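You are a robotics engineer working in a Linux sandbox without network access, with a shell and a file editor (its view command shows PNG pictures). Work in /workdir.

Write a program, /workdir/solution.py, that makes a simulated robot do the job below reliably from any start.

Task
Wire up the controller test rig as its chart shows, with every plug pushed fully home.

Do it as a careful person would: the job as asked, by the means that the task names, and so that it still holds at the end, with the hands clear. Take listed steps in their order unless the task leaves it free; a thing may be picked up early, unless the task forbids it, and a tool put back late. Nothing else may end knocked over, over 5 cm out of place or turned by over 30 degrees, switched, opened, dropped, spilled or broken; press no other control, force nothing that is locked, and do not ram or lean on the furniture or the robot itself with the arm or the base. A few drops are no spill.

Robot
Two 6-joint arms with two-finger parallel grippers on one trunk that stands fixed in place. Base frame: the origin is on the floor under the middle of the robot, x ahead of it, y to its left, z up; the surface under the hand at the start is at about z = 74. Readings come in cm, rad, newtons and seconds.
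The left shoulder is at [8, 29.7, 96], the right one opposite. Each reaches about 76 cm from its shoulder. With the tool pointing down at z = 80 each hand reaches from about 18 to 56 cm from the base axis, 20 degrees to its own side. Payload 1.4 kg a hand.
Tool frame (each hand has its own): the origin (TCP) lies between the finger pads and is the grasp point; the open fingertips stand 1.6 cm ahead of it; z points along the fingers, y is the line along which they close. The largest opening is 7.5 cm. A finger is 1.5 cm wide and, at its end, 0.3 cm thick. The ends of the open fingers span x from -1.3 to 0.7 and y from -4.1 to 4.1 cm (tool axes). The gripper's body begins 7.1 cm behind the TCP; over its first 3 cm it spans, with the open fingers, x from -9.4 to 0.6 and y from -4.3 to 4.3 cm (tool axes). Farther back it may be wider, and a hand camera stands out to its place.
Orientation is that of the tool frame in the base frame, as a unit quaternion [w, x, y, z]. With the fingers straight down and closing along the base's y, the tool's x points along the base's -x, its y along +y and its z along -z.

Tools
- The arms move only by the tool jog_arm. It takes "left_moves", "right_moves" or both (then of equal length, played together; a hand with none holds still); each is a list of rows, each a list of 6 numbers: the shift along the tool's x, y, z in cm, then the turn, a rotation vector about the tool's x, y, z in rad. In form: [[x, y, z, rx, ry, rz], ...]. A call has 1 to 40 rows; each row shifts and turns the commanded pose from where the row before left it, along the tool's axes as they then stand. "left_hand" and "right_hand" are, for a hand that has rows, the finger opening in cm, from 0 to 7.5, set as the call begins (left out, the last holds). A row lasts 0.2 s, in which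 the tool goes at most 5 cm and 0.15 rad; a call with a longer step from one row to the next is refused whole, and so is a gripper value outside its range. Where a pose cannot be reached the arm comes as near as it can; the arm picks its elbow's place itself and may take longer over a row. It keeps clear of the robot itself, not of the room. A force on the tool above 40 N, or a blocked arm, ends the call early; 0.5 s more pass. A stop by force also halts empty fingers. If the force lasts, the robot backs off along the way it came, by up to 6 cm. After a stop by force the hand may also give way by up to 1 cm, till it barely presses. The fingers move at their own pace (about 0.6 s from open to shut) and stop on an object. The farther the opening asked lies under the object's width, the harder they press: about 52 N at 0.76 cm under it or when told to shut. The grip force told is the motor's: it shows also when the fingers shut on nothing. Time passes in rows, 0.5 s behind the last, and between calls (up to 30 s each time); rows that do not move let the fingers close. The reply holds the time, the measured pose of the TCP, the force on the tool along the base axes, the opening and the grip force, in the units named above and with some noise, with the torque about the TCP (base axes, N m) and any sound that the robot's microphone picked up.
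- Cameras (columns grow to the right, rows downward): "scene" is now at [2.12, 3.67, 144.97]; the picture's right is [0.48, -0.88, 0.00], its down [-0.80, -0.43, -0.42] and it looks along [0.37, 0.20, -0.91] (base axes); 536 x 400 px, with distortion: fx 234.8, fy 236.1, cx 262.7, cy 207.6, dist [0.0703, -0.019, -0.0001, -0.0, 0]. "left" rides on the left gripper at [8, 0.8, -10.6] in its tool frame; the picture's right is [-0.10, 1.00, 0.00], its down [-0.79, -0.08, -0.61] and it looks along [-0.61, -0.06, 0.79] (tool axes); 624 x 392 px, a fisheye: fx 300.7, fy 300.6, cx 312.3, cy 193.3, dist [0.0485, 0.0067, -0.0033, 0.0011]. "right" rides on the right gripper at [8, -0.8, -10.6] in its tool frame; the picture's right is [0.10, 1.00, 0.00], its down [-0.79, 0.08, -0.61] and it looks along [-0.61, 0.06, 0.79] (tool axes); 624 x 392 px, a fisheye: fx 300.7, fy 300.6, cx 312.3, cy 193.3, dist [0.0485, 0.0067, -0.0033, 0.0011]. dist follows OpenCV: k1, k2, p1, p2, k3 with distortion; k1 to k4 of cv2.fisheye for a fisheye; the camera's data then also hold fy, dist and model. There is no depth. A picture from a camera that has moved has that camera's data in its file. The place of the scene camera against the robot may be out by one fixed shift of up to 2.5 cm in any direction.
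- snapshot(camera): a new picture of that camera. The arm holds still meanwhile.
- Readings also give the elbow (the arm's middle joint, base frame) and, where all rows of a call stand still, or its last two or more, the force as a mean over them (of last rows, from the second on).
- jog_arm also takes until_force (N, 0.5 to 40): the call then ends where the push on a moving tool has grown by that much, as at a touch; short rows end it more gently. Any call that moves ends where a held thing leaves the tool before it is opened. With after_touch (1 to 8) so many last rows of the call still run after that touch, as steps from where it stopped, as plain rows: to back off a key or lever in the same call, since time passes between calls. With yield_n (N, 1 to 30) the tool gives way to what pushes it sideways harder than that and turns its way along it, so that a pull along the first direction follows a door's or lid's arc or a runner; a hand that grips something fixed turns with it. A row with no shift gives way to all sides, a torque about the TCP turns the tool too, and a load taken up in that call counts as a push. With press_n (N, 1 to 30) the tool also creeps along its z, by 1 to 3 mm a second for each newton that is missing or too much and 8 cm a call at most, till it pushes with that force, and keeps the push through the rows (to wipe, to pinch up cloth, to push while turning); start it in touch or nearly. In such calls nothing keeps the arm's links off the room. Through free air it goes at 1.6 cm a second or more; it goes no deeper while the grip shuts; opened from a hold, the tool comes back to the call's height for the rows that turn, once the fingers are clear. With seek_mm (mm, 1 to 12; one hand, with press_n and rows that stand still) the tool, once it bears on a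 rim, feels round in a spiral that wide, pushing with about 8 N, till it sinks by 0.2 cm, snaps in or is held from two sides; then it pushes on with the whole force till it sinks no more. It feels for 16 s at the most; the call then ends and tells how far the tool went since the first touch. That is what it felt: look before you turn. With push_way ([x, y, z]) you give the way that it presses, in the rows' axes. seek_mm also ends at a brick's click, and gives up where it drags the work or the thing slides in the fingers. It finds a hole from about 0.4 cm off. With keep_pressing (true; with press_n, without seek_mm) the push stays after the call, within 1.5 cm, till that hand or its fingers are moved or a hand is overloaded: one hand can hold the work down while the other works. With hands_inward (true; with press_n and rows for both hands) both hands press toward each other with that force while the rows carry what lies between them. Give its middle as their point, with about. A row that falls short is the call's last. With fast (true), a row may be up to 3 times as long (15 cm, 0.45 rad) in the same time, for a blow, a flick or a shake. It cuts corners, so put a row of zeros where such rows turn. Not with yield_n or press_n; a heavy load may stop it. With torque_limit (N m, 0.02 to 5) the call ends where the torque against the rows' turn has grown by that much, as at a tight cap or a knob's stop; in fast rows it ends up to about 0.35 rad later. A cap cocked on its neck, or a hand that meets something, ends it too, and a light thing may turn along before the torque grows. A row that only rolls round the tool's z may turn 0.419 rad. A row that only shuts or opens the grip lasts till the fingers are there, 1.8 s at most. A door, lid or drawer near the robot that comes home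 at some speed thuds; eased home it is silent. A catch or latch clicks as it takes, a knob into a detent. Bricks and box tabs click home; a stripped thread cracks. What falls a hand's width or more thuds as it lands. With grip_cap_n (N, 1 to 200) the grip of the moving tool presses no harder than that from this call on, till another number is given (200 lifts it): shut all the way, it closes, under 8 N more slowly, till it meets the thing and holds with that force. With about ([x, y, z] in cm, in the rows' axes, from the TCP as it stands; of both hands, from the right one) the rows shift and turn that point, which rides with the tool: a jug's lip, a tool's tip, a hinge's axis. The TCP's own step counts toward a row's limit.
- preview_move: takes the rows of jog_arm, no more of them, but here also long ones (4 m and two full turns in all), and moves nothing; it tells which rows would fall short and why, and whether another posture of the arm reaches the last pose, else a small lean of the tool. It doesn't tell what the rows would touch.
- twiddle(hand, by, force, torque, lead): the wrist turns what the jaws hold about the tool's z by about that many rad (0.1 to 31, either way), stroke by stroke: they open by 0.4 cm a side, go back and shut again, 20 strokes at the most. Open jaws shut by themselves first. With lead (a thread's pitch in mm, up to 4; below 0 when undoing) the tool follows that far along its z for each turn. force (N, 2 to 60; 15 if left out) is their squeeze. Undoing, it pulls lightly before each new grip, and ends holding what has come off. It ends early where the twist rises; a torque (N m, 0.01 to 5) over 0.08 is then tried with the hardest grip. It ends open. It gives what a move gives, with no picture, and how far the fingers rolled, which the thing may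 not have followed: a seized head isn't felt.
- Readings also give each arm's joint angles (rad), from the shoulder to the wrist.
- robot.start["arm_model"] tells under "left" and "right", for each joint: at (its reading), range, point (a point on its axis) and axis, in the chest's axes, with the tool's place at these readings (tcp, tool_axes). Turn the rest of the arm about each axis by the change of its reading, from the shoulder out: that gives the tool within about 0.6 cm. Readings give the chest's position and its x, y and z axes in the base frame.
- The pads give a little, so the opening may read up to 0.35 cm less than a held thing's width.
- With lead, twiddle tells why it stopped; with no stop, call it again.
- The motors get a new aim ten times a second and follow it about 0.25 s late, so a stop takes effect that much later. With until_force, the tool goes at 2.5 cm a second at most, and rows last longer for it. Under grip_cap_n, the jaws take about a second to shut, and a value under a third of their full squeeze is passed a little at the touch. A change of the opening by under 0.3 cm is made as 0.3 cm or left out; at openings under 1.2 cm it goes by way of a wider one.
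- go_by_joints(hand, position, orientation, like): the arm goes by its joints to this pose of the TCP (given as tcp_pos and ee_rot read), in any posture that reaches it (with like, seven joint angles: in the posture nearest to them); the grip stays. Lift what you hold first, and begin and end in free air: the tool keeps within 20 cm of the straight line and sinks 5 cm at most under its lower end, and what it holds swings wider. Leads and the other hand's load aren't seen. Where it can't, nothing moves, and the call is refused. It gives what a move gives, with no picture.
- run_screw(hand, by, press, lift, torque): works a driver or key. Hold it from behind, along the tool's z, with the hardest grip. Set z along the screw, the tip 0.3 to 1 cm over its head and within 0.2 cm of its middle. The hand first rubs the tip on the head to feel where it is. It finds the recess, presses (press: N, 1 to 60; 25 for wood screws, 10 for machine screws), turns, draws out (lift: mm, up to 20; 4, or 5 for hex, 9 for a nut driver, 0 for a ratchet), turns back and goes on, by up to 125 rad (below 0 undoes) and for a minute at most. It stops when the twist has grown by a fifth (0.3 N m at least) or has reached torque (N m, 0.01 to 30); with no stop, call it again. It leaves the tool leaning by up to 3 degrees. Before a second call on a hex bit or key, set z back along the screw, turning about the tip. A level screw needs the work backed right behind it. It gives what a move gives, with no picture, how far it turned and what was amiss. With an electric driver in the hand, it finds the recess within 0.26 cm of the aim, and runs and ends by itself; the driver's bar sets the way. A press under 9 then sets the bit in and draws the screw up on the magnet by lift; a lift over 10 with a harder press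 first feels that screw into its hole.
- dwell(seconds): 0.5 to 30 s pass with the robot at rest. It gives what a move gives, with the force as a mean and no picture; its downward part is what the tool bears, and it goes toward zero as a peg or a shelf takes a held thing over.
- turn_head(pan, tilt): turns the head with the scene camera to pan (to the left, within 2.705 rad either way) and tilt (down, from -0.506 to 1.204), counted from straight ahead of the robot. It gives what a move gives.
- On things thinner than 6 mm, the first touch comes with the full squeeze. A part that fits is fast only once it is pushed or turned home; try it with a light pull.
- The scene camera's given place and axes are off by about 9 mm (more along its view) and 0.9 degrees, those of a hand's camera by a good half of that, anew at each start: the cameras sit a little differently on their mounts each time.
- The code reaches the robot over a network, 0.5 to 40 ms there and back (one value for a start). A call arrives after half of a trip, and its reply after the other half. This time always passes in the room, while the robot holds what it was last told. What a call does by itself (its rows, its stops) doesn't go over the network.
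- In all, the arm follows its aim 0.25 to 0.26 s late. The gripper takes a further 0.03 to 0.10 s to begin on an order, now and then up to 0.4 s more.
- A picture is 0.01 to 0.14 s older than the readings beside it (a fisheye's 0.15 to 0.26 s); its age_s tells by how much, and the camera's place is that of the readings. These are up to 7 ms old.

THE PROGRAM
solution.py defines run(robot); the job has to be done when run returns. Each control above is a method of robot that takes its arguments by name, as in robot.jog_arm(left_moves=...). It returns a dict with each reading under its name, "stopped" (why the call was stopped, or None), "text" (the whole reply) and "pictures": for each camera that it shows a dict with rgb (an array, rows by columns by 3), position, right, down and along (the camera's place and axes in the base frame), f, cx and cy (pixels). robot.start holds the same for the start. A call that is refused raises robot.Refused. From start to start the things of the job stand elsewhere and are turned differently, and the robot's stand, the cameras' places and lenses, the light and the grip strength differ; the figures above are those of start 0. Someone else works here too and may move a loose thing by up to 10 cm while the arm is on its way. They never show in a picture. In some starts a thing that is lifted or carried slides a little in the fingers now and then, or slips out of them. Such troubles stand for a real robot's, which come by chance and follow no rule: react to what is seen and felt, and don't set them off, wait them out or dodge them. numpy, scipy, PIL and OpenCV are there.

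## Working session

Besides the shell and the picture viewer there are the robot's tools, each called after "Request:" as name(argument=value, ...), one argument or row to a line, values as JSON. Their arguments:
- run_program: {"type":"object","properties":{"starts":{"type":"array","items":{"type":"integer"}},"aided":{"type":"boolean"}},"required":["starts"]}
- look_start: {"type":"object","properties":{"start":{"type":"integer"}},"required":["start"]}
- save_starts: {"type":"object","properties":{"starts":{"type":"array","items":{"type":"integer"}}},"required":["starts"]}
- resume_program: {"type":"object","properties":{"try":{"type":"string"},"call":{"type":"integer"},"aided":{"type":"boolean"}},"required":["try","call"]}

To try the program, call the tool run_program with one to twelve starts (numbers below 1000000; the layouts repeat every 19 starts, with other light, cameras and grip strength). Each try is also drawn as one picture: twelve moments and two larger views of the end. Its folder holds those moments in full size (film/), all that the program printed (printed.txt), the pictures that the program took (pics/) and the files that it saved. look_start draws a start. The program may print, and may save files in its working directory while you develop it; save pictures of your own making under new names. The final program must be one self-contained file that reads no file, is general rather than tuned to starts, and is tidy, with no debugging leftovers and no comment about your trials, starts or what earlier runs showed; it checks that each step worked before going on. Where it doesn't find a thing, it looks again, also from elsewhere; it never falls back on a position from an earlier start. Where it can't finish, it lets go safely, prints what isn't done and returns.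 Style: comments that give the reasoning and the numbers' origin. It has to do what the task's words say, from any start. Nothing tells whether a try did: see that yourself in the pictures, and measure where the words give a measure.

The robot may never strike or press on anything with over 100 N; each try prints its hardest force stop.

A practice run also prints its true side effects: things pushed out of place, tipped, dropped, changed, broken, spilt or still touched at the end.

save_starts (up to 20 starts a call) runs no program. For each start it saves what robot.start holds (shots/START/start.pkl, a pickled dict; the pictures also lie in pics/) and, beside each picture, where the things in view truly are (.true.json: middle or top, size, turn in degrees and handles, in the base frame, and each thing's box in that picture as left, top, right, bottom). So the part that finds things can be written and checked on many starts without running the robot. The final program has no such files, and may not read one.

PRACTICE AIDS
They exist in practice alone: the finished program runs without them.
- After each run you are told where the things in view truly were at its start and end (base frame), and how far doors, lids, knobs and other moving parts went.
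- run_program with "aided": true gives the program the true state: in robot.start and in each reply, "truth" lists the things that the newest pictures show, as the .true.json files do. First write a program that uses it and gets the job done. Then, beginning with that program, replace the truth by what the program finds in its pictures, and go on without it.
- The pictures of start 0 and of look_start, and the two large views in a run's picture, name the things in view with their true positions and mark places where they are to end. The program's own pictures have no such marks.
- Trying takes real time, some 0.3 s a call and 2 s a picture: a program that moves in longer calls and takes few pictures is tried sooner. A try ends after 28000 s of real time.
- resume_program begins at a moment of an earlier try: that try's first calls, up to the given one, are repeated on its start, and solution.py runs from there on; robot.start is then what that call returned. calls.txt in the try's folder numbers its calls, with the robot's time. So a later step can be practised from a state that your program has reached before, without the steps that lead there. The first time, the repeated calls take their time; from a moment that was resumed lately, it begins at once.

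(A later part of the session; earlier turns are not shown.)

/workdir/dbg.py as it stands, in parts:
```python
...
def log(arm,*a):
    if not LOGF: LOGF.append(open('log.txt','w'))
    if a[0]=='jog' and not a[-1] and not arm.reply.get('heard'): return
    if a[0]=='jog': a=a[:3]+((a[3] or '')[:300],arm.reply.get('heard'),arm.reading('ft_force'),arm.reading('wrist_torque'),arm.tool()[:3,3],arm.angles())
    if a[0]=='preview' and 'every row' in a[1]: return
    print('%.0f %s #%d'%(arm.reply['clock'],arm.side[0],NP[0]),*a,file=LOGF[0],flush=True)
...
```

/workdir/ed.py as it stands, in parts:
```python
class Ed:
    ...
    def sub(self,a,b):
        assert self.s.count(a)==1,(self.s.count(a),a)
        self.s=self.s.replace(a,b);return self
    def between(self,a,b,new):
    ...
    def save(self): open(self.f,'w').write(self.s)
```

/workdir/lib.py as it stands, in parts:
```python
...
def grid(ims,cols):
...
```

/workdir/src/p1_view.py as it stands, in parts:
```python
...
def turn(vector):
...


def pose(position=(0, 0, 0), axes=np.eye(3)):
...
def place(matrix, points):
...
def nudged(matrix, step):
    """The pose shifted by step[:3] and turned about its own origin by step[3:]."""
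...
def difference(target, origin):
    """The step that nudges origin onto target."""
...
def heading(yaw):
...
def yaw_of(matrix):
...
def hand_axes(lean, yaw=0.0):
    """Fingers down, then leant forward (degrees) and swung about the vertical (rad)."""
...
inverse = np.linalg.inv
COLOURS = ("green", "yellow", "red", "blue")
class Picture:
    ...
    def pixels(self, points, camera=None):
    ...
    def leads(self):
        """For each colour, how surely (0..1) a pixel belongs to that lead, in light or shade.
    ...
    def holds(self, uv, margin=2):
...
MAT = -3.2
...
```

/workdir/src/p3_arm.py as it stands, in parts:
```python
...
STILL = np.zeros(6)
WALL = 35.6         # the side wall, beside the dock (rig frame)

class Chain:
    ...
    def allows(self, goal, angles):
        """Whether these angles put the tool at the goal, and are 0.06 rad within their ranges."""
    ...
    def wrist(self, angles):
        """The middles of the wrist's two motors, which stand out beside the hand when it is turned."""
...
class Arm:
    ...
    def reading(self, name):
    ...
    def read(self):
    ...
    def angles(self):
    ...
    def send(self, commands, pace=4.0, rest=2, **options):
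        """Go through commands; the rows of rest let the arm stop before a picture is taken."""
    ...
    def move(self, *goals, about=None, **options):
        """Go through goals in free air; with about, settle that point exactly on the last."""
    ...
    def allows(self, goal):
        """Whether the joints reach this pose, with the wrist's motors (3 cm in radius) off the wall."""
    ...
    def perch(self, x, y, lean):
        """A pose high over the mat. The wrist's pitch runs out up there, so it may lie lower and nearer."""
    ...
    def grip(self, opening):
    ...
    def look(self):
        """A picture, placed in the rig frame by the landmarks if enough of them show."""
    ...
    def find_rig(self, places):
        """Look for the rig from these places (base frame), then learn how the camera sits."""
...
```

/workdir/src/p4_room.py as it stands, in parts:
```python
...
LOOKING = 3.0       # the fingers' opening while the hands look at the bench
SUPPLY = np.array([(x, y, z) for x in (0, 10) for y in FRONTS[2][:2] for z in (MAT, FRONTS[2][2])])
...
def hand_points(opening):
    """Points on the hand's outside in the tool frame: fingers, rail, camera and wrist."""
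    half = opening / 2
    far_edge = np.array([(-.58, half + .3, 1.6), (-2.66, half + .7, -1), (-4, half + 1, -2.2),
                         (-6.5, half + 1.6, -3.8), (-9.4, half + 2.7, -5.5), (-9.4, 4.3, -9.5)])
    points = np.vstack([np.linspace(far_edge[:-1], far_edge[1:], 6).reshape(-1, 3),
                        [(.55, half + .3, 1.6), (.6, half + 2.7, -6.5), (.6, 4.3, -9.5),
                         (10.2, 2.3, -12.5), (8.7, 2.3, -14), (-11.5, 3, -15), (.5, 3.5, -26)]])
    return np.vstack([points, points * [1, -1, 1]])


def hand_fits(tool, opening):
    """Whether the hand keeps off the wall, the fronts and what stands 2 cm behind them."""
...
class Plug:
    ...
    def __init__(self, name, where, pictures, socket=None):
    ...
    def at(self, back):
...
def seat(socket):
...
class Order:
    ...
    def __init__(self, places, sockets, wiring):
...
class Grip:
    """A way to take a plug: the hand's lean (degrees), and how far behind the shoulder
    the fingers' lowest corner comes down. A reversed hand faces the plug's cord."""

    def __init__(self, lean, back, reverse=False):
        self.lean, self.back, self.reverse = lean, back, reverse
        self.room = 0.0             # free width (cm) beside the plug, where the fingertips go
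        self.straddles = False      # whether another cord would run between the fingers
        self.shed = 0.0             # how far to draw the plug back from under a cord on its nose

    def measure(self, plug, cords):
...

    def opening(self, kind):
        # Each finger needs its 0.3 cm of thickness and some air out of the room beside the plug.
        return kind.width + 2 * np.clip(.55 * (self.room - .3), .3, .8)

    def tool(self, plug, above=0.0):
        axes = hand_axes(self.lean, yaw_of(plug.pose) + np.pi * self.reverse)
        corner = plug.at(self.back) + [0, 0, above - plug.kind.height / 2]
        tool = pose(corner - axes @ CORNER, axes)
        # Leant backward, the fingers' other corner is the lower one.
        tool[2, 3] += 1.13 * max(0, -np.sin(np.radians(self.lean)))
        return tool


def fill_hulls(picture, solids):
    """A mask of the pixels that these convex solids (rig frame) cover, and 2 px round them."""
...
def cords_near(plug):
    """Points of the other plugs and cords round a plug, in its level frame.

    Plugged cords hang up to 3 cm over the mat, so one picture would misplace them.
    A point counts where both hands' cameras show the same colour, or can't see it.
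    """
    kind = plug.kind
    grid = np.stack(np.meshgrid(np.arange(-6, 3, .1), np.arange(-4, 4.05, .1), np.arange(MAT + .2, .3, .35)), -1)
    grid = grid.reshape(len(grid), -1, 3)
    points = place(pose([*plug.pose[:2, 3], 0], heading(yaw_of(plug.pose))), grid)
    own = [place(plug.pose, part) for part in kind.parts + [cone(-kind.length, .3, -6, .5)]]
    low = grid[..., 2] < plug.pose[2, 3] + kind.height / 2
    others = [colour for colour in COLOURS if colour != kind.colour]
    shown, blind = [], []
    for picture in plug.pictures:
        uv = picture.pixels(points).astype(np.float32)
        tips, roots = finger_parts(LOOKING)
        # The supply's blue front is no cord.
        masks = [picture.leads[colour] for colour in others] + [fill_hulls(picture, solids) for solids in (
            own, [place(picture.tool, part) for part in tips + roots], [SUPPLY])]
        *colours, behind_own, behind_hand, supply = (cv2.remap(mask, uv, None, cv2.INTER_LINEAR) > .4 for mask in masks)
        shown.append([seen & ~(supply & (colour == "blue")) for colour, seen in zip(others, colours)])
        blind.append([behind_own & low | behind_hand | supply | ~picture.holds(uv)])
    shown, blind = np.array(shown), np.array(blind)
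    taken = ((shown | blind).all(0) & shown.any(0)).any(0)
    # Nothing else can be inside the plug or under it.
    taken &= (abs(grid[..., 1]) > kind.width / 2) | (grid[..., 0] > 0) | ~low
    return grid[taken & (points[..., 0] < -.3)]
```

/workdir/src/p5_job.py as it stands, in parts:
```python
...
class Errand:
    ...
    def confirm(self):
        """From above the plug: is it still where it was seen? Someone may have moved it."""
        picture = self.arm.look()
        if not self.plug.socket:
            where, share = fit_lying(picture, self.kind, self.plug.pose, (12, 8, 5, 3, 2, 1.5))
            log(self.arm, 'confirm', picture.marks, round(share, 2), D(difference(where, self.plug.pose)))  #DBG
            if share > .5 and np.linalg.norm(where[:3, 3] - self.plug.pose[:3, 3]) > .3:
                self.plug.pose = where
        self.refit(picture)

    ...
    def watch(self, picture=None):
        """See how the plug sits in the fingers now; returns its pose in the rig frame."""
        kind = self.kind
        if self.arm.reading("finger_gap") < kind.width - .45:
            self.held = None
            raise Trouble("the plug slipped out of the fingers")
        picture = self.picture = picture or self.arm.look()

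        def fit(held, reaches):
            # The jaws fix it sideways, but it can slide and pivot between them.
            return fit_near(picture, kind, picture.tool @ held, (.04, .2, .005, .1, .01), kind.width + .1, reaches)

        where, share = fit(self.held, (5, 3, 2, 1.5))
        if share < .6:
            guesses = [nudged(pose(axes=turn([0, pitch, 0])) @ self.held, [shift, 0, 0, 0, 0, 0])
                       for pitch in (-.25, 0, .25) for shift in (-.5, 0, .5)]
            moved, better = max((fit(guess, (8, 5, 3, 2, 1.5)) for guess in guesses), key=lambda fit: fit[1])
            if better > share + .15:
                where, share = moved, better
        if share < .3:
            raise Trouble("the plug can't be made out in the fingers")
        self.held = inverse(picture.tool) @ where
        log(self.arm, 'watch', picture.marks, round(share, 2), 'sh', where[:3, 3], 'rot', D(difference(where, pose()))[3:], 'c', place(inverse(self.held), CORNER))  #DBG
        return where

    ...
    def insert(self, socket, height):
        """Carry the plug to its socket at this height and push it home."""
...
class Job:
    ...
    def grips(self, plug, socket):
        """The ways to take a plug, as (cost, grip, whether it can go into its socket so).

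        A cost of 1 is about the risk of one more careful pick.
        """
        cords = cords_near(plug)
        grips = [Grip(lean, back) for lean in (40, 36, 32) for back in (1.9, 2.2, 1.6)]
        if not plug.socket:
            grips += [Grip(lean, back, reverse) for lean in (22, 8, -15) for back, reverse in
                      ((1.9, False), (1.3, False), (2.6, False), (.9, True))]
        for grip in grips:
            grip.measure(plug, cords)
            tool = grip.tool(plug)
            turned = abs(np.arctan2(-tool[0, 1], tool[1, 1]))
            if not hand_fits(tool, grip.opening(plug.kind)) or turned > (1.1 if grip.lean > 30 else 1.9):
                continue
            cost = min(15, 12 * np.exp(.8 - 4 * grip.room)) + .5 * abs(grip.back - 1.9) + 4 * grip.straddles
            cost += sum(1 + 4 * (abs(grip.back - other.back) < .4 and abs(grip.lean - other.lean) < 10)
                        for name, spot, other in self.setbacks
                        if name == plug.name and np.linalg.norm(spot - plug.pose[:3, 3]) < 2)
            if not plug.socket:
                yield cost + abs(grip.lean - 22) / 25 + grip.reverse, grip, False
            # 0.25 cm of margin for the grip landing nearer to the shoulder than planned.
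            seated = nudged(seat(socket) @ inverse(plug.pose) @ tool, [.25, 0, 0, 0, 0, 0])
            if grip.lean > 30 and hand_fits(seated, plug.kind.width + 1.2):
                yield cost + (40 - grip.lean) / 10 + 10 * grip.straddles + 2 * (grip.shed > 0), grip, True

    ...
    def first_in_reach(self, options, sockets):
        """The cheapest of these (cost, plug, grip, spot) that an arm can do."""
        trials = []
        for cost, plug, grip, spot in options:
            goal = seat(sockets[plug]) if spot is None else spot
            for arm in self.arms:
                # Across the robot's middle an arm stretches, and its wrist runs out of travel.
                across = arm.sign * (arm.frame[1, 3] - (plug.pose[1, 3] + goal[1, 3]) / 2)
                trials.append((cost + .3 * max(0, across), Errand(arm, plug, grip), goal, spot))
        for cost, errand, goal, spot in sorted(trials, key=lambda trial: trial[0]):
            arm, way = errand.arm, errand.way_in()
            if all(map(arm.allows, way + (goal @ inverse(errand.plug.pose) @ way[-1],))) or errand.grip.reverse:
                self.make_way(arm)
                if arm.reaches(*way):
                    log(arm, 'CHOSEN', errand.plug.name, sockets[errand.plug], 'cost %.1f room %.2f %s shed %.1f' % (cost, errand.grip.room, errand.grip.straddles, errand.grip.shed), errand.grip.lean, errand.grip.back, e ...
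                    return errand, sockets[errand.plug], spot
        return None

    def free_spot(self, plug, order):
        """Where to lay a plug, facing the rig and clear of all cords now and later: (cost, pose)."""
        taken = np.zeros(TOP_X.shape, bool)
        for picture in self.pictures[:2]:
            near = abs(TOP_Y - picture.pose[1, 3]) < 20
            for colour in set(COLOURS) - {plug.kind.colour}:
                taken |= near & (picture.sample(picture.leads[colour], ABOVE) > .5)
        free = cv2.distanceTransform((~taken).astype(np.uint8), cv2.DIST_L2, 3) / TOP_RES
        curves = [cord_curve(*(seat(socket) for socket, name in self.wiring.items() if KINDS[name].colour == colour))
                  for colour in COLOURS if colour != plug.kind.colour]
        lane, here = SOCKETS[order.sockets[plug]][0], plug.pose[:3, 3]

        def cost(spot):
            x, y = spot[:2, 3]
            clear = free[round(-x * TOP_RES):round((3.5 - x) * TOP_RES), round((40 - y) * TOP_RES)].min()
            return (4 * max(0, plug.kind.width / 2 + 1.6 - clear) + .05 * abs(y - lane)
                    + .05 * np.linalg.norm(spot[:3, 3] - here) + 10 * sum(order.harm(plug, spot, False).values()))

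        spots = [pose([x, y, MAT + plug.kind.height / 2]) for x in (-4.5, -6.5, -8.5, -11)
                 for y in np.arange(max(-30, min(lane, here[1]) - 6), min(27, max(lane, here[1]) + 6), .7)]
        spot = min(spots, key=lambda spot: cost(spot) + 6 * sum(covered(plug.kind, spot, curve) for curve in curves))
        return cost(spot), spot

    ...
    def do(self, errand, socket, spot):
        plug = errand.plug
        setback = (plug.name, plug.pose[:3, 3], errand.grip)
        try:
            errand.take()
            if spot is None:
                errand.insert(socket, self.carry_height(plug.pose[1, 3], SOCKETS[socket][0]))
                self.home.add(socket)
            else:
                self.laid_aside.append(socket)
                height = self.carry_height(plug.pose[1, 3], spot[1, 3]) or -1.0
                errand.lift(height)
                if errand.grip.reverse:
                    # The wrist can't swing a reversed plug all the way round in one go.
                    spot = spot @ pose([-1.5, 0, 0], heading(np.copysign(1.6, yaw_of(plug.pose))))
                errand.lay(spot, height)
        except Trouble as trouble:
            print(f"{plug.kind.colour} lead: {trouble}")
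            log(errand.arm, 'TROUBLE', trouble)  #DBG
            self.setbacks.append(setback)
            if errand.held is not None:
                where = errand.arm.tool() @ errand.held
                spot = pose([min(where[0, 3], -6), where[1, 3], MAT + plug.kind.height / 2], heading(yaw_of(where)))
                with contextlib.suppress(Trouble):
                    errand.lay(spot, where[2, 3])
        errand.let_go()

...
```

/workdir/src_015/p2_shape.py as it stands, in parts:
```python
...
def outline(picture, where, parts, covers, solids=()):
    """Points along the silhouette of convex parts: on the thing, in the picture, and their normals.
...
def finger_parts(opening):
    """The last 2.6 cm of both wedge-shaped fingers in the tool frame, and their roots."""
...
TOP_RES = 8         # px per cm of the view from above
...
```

View /workdir/v/a.png

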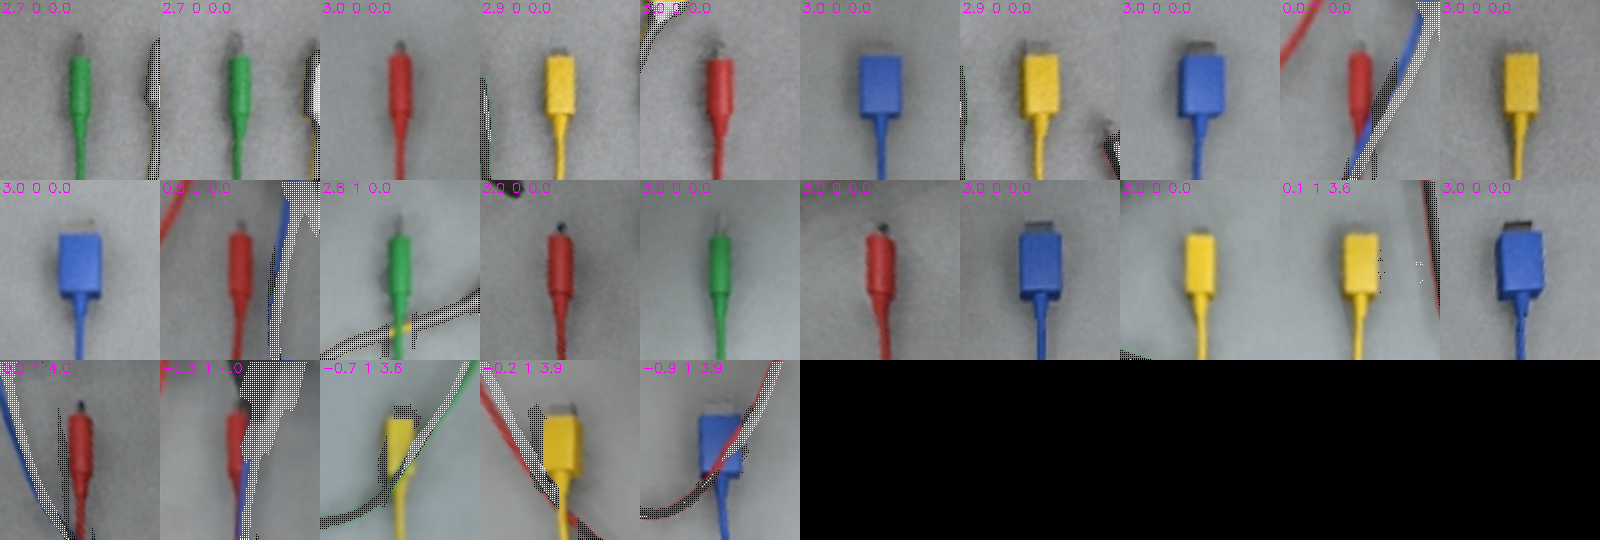

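```bash
cd /workdir && python - <<'EOF'
from ed import Ed
e=Ed('src/p4_room.py')
e.between('''    low = grid[..., 2] <''',None,'''    low = grid[..., 2] < plug.pose[2, 3] + kind.height / 2
    nearest = min(plug.pictures, key=lambda picture: abs(picture.pose[1, 3] - plug.pose[1, 3]))
    shown, blind = [], []
    for picture in plug.pictures:
        uv = picture.pixels(points).astype(np.float32)
        hand = [place(picture.tool, part) for parts in finger_parts(LOOKING) for part in parts]
        masks = [picture.leads[colour] for colour in COLOURS]
        masks += [fill_hulls(picture, solids) for solids in (own, hand, [SUPPLY])]
        *colours, on_plug, on_hand, on_supply = (cv2.remap(mask, uv, None, cv2.INTER_LINEAR) > .4 for mask in masks)
        colours[COLOURS.index(kind.colour)] &= ~on_plug & (abs(grid[..., 1]) > kind.width / 2 + .6)
        colours[COLOURS.index("blue")] &= ~on_supply
        shown.append(colours)
        blind.append([on_plug & low & (picture is not nearest) | on_hand | on_supply | ~picture.holds(uv)])
    shown, blind = np.array(shown), np.array(blind)
    taken = ((shown | blind).all(0) & shown.any(0)).any(0)
    # Nothing else can be inside the plug or under it.
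    taken &= (abs(grid[..., 1]) > kind.width / 2) | (grid[..., 0] > 0) | ~low
    return grid[taken & (points[..., 0] < -.3)]
''')
e.between('''    def __init__(self, lean, back''','''    def opening(self''','''    def __init__(self, lean, back, swing=0.0):
        self.lean, self.back, self.swing = lean, back, swing
        self.reverse = swing > 90
        self.room = 0.0             # free width (cm) beside the plug, where the fingers go
        self.straddles = False      # whether another cord would run between the fingers
        self.shed = 0.0             # how far to draw the plug back from under a cord on its nose

    def measure(self, plug, cords):
        """Note what lies in this grip's way; cords are points in the plug's level frame."""
        along, across, height = cords[:, 0], abs(cords[:, 1]) - plug.kind.width / 2, cords[:, 2] - MAT
        # A finger is 1.13 cm wide at its end, and widens at 39 degrees and thickens at 10 from there.
        ahead = (along + self.back) * (-1 if self.reverse else 1)
        rear, front = np.maximum(0, np.tan(np.radians([self.lean, 39 - self.lean])))
        beside = (ahead > -.3 - rear * height) & (ahead < 1.3 + front * height)
        self.room = (across - .2 * height)[beside].min(initial=3.0)
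        self.straddles = bool((across[beside] < .1).any())
        nose = along[(across < .1) & (along > -self.back) & (along < plug.kind.tip + .6)]
        self.shed = plug.kind.tip + 1 - nose.min() if len(nose) else 0.0

    def axes(self, yaw):
        return hand_axes(self.lean, yaw + np.radians(self.swing))

''')
e.sub('''    """A way to take a plug: the hand's lean (degrees), and how far behind the shoulder
    the fingers' lowest corner comes down. A reversed hand faces the plug's cord."""''','''    """A way to take a plug: the hand's lean, how far behind the shoulder the fingers'
    lowest corner comes down, and the hand's swing against the plug (both in degrees).

    The shutting jaws straighten a small swing out; at 180 the hand faces the plug's cord.
    """''')
e.sub('hand_axes(self.lean, yaw_of(plug.pose) + np.pi * self.reverse)','self.axes(yaw_of(plug.pose))')
e.sub('''        return kind.width + 2 * np.clip(.55 * (self.room - .3), .3, .8)
''','''        return kind.width + 2 * np.clip(.55 * (self.room - .2), .3, .8)
''')
e.save()

e=Ed('src/p5_job.py')
e.sub('''        grips = [Grip(lean, back) for lean in (40, 36, 32) for back in (1.9, 2.2, 1.6)]
        if not plug.socket:
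            grips += [Grip(lean, back, reverse) for lean in (22, 8, -15) for back, reverse in
                      ((1.9, False), (1.3, False), (2.6, False), (.9, True))]
''','''        grips = [Grip(lean, back) for lean in (40, 36, 32) for back in (1.9, 2.2, 1.6)]
        if not plug.socket:
            grips += [Grip(lean, back, swing) for lean in (22, 8, -15) for back, swing in
                      ((1.9, 0), (1.3, 0), (2.6, 0), (.9, 180))]
            # Swung to the left, a leant hand has its wrist farther from the wall.
            grips += [Grip(lean, 1.9, swing) for lean in (40, 22) for swing in (10, 20) if plug.pose[1, 3] > 20]
''')
e.sub("+ 4 * grip.straddles\n","+ 4 * grip.straddles\n            cost += grip.swing % 180 / 15\n")
e.sub('''seat(socket) @ inverse(plug.pose) @ tool, [.25''','''seat(socket) @ inverse(plug.pose) @ Grip(grip.lean, grip.back).tool(plug), [.25''')
e.sub('''            if all(map(arm.allows, way + (goal @ inverse(errand.plug.pose) @ way[-1],))) or errand.grip.reverse:
''','''            end = goal @ inverse(errand.plug.pose) @ Grip(errand.grip.lean, errand.grip.back).tool(errand.plug)
            if all(map(arm.allows, (*way, end))):
''')
e.sub("errand.grip.back, errand.grip.reverse, '' if","errand.grip.back, errand.grip.swing, '' if")
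e.sub('''        spots = [pose([x, y, MAT + plug.kind.height / 2]) for x in (-4.5, -6.5, -8.5, -11)
                 for y in''','''        # A plug that is let go springs round to point away from where its cord rests, 12 cm behind it.
        x0, y0, _ = plug.at(12)
        spots = [pose([x, y, MAT + plug.kind.height / 2], heading(np.clip(np.arctan2(y - y0, x - x0), -.55, .55)))
                 for x in (-4.5, -6.5, -8.5, -11) for y in''')
e.sub('''            x, y = spot[:2, 3]
            clear = free[round(-x * TOP_RES):round((3.5 - x) * TOP_RES), round((40 - y) * TOP_RES)].min()
''','''            x, y, _ = place(spot, np.linspace([0, 0, 0], [-3.5, 0, 0], 8)).T
            clear = free[(-x * TOP_RES).astype(int), ((40 - y) * TOP_RES).astype(int)].min()
''')
e.sub(".05 * abs(y - lane)",".05 * abs(y[0] - lane)")
e.sub('''                    spot = spot @ pose([-1.5, 0, 0], heading(np.copysign(1.6, yaw_of(plug.pose))))''','''                    spot = pose(spot[:3, 3] - [1.5, 0, 0], heading(np.copysign(1.6, yaw_of(plug.pose))))''')
e.sub('''            if share > .5 and np.linalg.norm(where[:3, 3] - self.plug.pose[:3, 3]) > .3:
''','''            if share > .5 and np.linalg.norm(where[:3, 3] - self.plug.pose[:3, 3]) > (.3 if picture.marks >= 5 else 1):
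''')
e.sub('''        picture = self.picture = picture or self.arm.look()
''','''        picture = self.picture = picture or self.arm.look()
        u, v = picture.pixels((picture.tool @ self.held)[:3, 3]).astype(int)
        # Against the blue supply, a blue plug has no outline.
        if kind.colour == "blue" and fill_hulls(picture, [SUPPLY])[v - 10:v + 10, u - 15:u + 15].any():
            return picture.tool @ self.held
''')
e.sub("            if better > share + .15:","            if better > max(.7, share + .15):")
e.save()
e=Ed('dbg.py')
e.sub("    if a[0]=='preview'","    if a[0]=='look' and a[1]>=5 and np.abs(a[2][:3]).max()<4: return\n    if a[0]=='preview'")
e.save()
EOF
python t12.py
cat > exp.py <<'EOF'
def run(robot):
    job=Job(robot)
    for arm in job.arms: arm.send([pose([32, 28 * arm.sign, 97], hand_axes(20))], rest=0)
    arm=job.arms[0]
    arm.find_rig([([34, y, 93], 35) for y in (22, 30, 12)])
    arm.move(arm.perch(-16.5,16,3),opening=2.5);arm.look()
    for lean,yaw,x in ((40,0,-9),(40,20,-9),(40,-25,-9),(8,0,-9),(8,-50,-9),(8,50,-9),(22,0,-13),(40,40,-9)):
        g=lambda y:pose([x,y,2],hand_axes(lean,np.radians(yaw)))
        arm.move(g(19));arm.look();arm.move(g(22));arm.look()
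        y=22
        while arm.allows(g(y+2.5)) and hand_fits(g(y+2.5),2.5): y+=.5
        arm.move(g(y));n=arm.look().marks;m0=difference(arm.command,arm.read());row=[]
        for k in range(16):
            y+=.35
            st=arm.send([nudged(arm.command,[0,.35,0,0,0,0])],pace=.4)
            t=arm.tool();w=place(t@inverse(arm.read()),arm.chain.wrist(arm.angles()))
            row.append(arm.reading('ft_force')[1])
            if st or (difference(arm.command,arm.read())-m0)[1]>.5 or row[-1]<-12: break
        print(lean,yaw,'marks',n,'y %.2f'%t[1,3],'wrist',w[:,1],'hand %.2f'%place(t,hand_points(2.5))[:,1].max(),hand_points(2.5)[place(t,hand_points(2.5))[:,1].argmax()],st and st[:40],np.array(row[-4:]),arm.reading('wrist_torque'))
        arm.move(g(19))
EOF
./build.sh exp.py
```

```text
1544 solution.py
```

Request:
run_program(
  starts=[3],
)

```text
start 3: the program ran to its end; ended at 143 s after 136 calls; force stops 0; side effects: none; picture: runs/019_start3/film.png
truly, at the start (base frame, cm): green lead middle [30.4, 39.5, 74.2]; green audio plug middle [41.0, 45.1, 74.5], turned -85.0 degrees; green audio plug middle [41.9, 36.0, 74.5], turned -85.0 degrees; yellow lead middle [26.2, 18.5, 74.2]; yellow slim data plug middle [35.3, 25.8, 74.5], turned -75.0 degrees; yellow wide data plug middle [37.9, 17.0, 74.5], turned -75.0 degrees; red lead middle [31.0, 4.9, 74.2]; red barrel plug middle [41.7, 9.2, 74.6], turned -88.0 degrees; red barrel plug middle [42.0, 0.0, 74.6], turned -88.0 degrees; blue lead middle [28.3, -11.1, 74.2]; blue video plug middle [35.0, -1.4, 74.6], turned -58.0 degrees; blue video plug middle [39.9, -9.2, 74.6], turned -58.0 degrees; door lever middle [8.9, 52.2, 102.1], turned to -0.0 degrees (shut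 0.0, open 40.0); stick module carton middle [37.0, -28.6, 75.0], turned -90.0 degrees; battery carton middle [46.0, -28.6, 74.9], turned -90.0 degrees; spares box left side middle [29.0, -37.2, 74.1], turned to 0.0 degrees (shut 90.0, open 0.0)
truly, at the end (base frame, cm): green lead middle [30.4, 39.5, 74.2]; green audio plug middle [41.0, 45.1, 74.5], turned -85.0 degrees; green audio plug middle [41.9, 36.0, 74.5], turned -85.0 degrees; yellow lead middle [26.2, 18.5, 74.2]; yellow slim data plug middle [35.3, 25.8, 74.5], turned -75.0 degrees; yellow wide data plug middle [37.9, 17.0, 74.5], turned -75.0 degrees; red lead middle [31.0, 4.9, 74.2]; red barrel plug middle [41.7, 9.2, 74.6], turned -88.0 degrees; red barrel plug middle [42.0, 0.0, 74.6], turned -88.0 degrees; blue lead middle [28.3, -11.1, 74.2]; blue video plug middle [35.0, -1.4, 74.6], turned -58.0 degrees; blue video plug middle [39.9, -9.2, 74.6], turned -58.0 degrees; stick module carton middle [37.0, -28.6, 75.0], turned -90.0 degrees; spares box left side middle [29.0, -37.2, 74.1], turned to 0.0 degrees (shut 90.0, open 0.0); spares box left back ear middle [37.3, -37.2, 74.1], turned to 0.0 degrees (shut 90.0, open 0.0); battery carton middle [46.0, -28.6, 74.9], turned -90.0 degrees
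truly, parts that move: door lever turns from 0 (shut) to 40 (open) degrees: -0 at the start, -0 to -0 on the way, -0 at the end; spares box left side turns from 90 (shut) to 0 (open) degrees: 0 at the start, 0 to 0 on the way, 0 at the end; spares box left back ear turns from 90 (shut) to 0 (open) degrees: 0 at the start, 0 to 0 on the way, 0 at the end
40 0 marks 12 y 29.70 wrist [27.49 32.86] hand 34.06 [ 0.6  4.3 -9.5] None [-1.3 -3.1 -6.  -8.9] [ 0.05 -0.06  0.02]
40 20 marks 7 y 30.96 wrist [26.51 31.6 ] hand 35.98 [-9.4   3.95 -5.5 ] None [-1.3 -0.1 -2.5 -5.3] [ 0.43 -0.21 -0.01]
40 -25 marks 22 y 26.24 wrist [27.78 32.79] hand 36.85 [  0.5   3.5 -26. ] None [-2.3 -2.5 -6.3 -9.8] [0.02 0.   0.01]
8 0 marks 10 y 29.98 wrist [29.42 32.96] hand 34.19 [ 0.6  4.3 -9.5] None [-1.8 -1.3 -3.  -5.2] [-0.01  0.05  0.02]
8 -50 marks 3 y 25.43 wrist [23.79 26.03] hand 36.00 [ 10.2   2.3 -12.5] None [-0.5 -0.7 -5.9 -9.5] [1.21 0.36 0.26]
8 50 marks 5 y 26.75 wrist [28.14 31.35] hand 35.92 [-11.5   3.  -15. ] None [-0.9 -0.7 -2.  -3.9] [ 0.36 -0.11 -0.04]
22 0 marks 11 y 29.41 wrist [28.13 32.87] hand 33.74 [ 0.6  4.3 -9.5] None [-1.  -1.7 -3.9 -7.3] [0.04 0.02 0.03]
40 40 marks 5 y 30.53 wrist [24.41 28.47] hand 36.08 [-9.4   3.95 -5.5 ] None [ -1.8  -0.6  -4.3 -11. ] [ 1.13 -0.46  0.18]
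```

View /workdir/v/a.png

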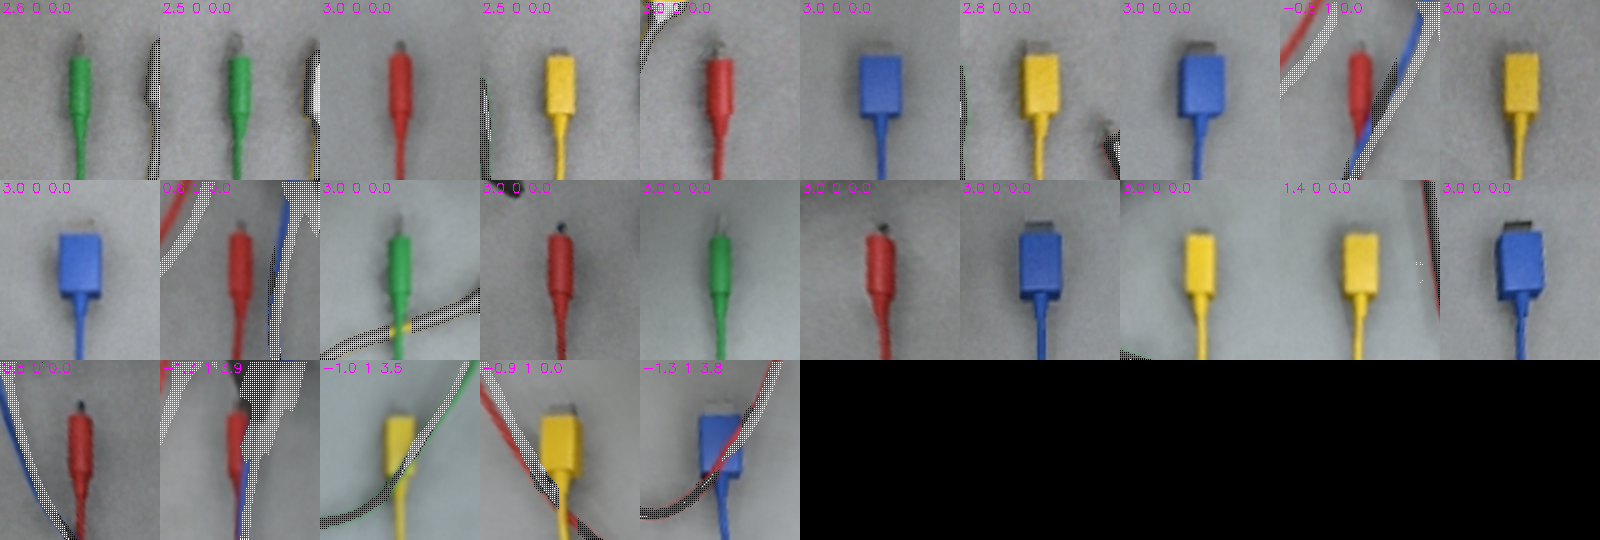

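```bash
cd /workdir && python - <<'EOF'
from ed import Ed
e=Ed('src/p3_arm.py')
e.sub("WALL = 35.6         # the side wall, beside the dock (rig frame)","WALL = 35.3         # the wall beside the dock (rig frame), less 0.4 cm of air")
e.save()
e=Ed('src/p4_room.py')
e.sub(", (-11.5, 3, -15), (.5, 3.5, -26)]])",", (-11.5, 3, -15)]])")
e.sub("fingers, rail, camera and wrist","fingers, rail, camera and motor")
e.between('''    """A way to take a plug''','''        self.room = 0.0''','''    """A way to take a plug: the hand's lean (degrees), and how far behind the shoulder
    the fingers' lowest corner comes down. The hand may be tilted to the right (degrees),
    away from the wall; a reversed hand faces the plug's cord."""

    def __init__(self, lean, back, tilt=0, reverse=False):
        self.lean, self.back, self.tilt, self.reverse = lean, back, tilt, reverse
''')
e.sub('''        return hand_axes(self.lean, yaw + np.radians(self.swing))
''','''        return turn([np.radians(self.tilt), 0, 0]) @ hand_axes(self.lean, yaw + np.pi * self.reverse)
''')
e.sub('''        # Leant backward, the fingers' other corner is the lower one.
        tool[2, 3] += 1.13 * max(0, -np.sin(np.radians(self.lean)))
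''','''        # Leant backward, the fingers' other corner is the lower one; tilted, one finger is lower.
        tool[2, 3] += 1.13 * max(0, axes[2, 0]) + abs(axes[2, 1]) * self.opening(plug.kind) / 2
''')
e.save()
e=Ed('src/p5_job.py')
e.between('''            grips += [Grip(lean, back, swing)''','''        for grip in grips:''','''            grips += [Grip(lean, back, 0, reverse) for lean in (22, 8, -15) for back, reverse in
                      ((1.9, False), (1.3, False), (2.6, False), (.9, True))]
            grips += [Grip(lean, 1.9, tilt) for lean in (40, 22, 8) for tilt in (7, 14) if plug.pose[1, 3] > 22]
''')
e.sub("+ 4 * grip.straddles\n            cost += grip.swing % 180 / 15\n","+ 4 * grip.straddles\n            cost += (grip.tilt / 8) ** 2\n")
e.sub("errand.grip.swing, ''","errand.grip.tilt, errand.grip.reverse, ''")
e.save()
EOF
python - <<'EOF'
import sys;sys.path.insert(0,'/workdir')
from lib import *
print(hand_axes(-15)[2,0],hand_axes(40)[2,0])
EOF
./build.sh
```

```text
0.25881904510252074 -0.6427876096865394
1520 solution.py
```

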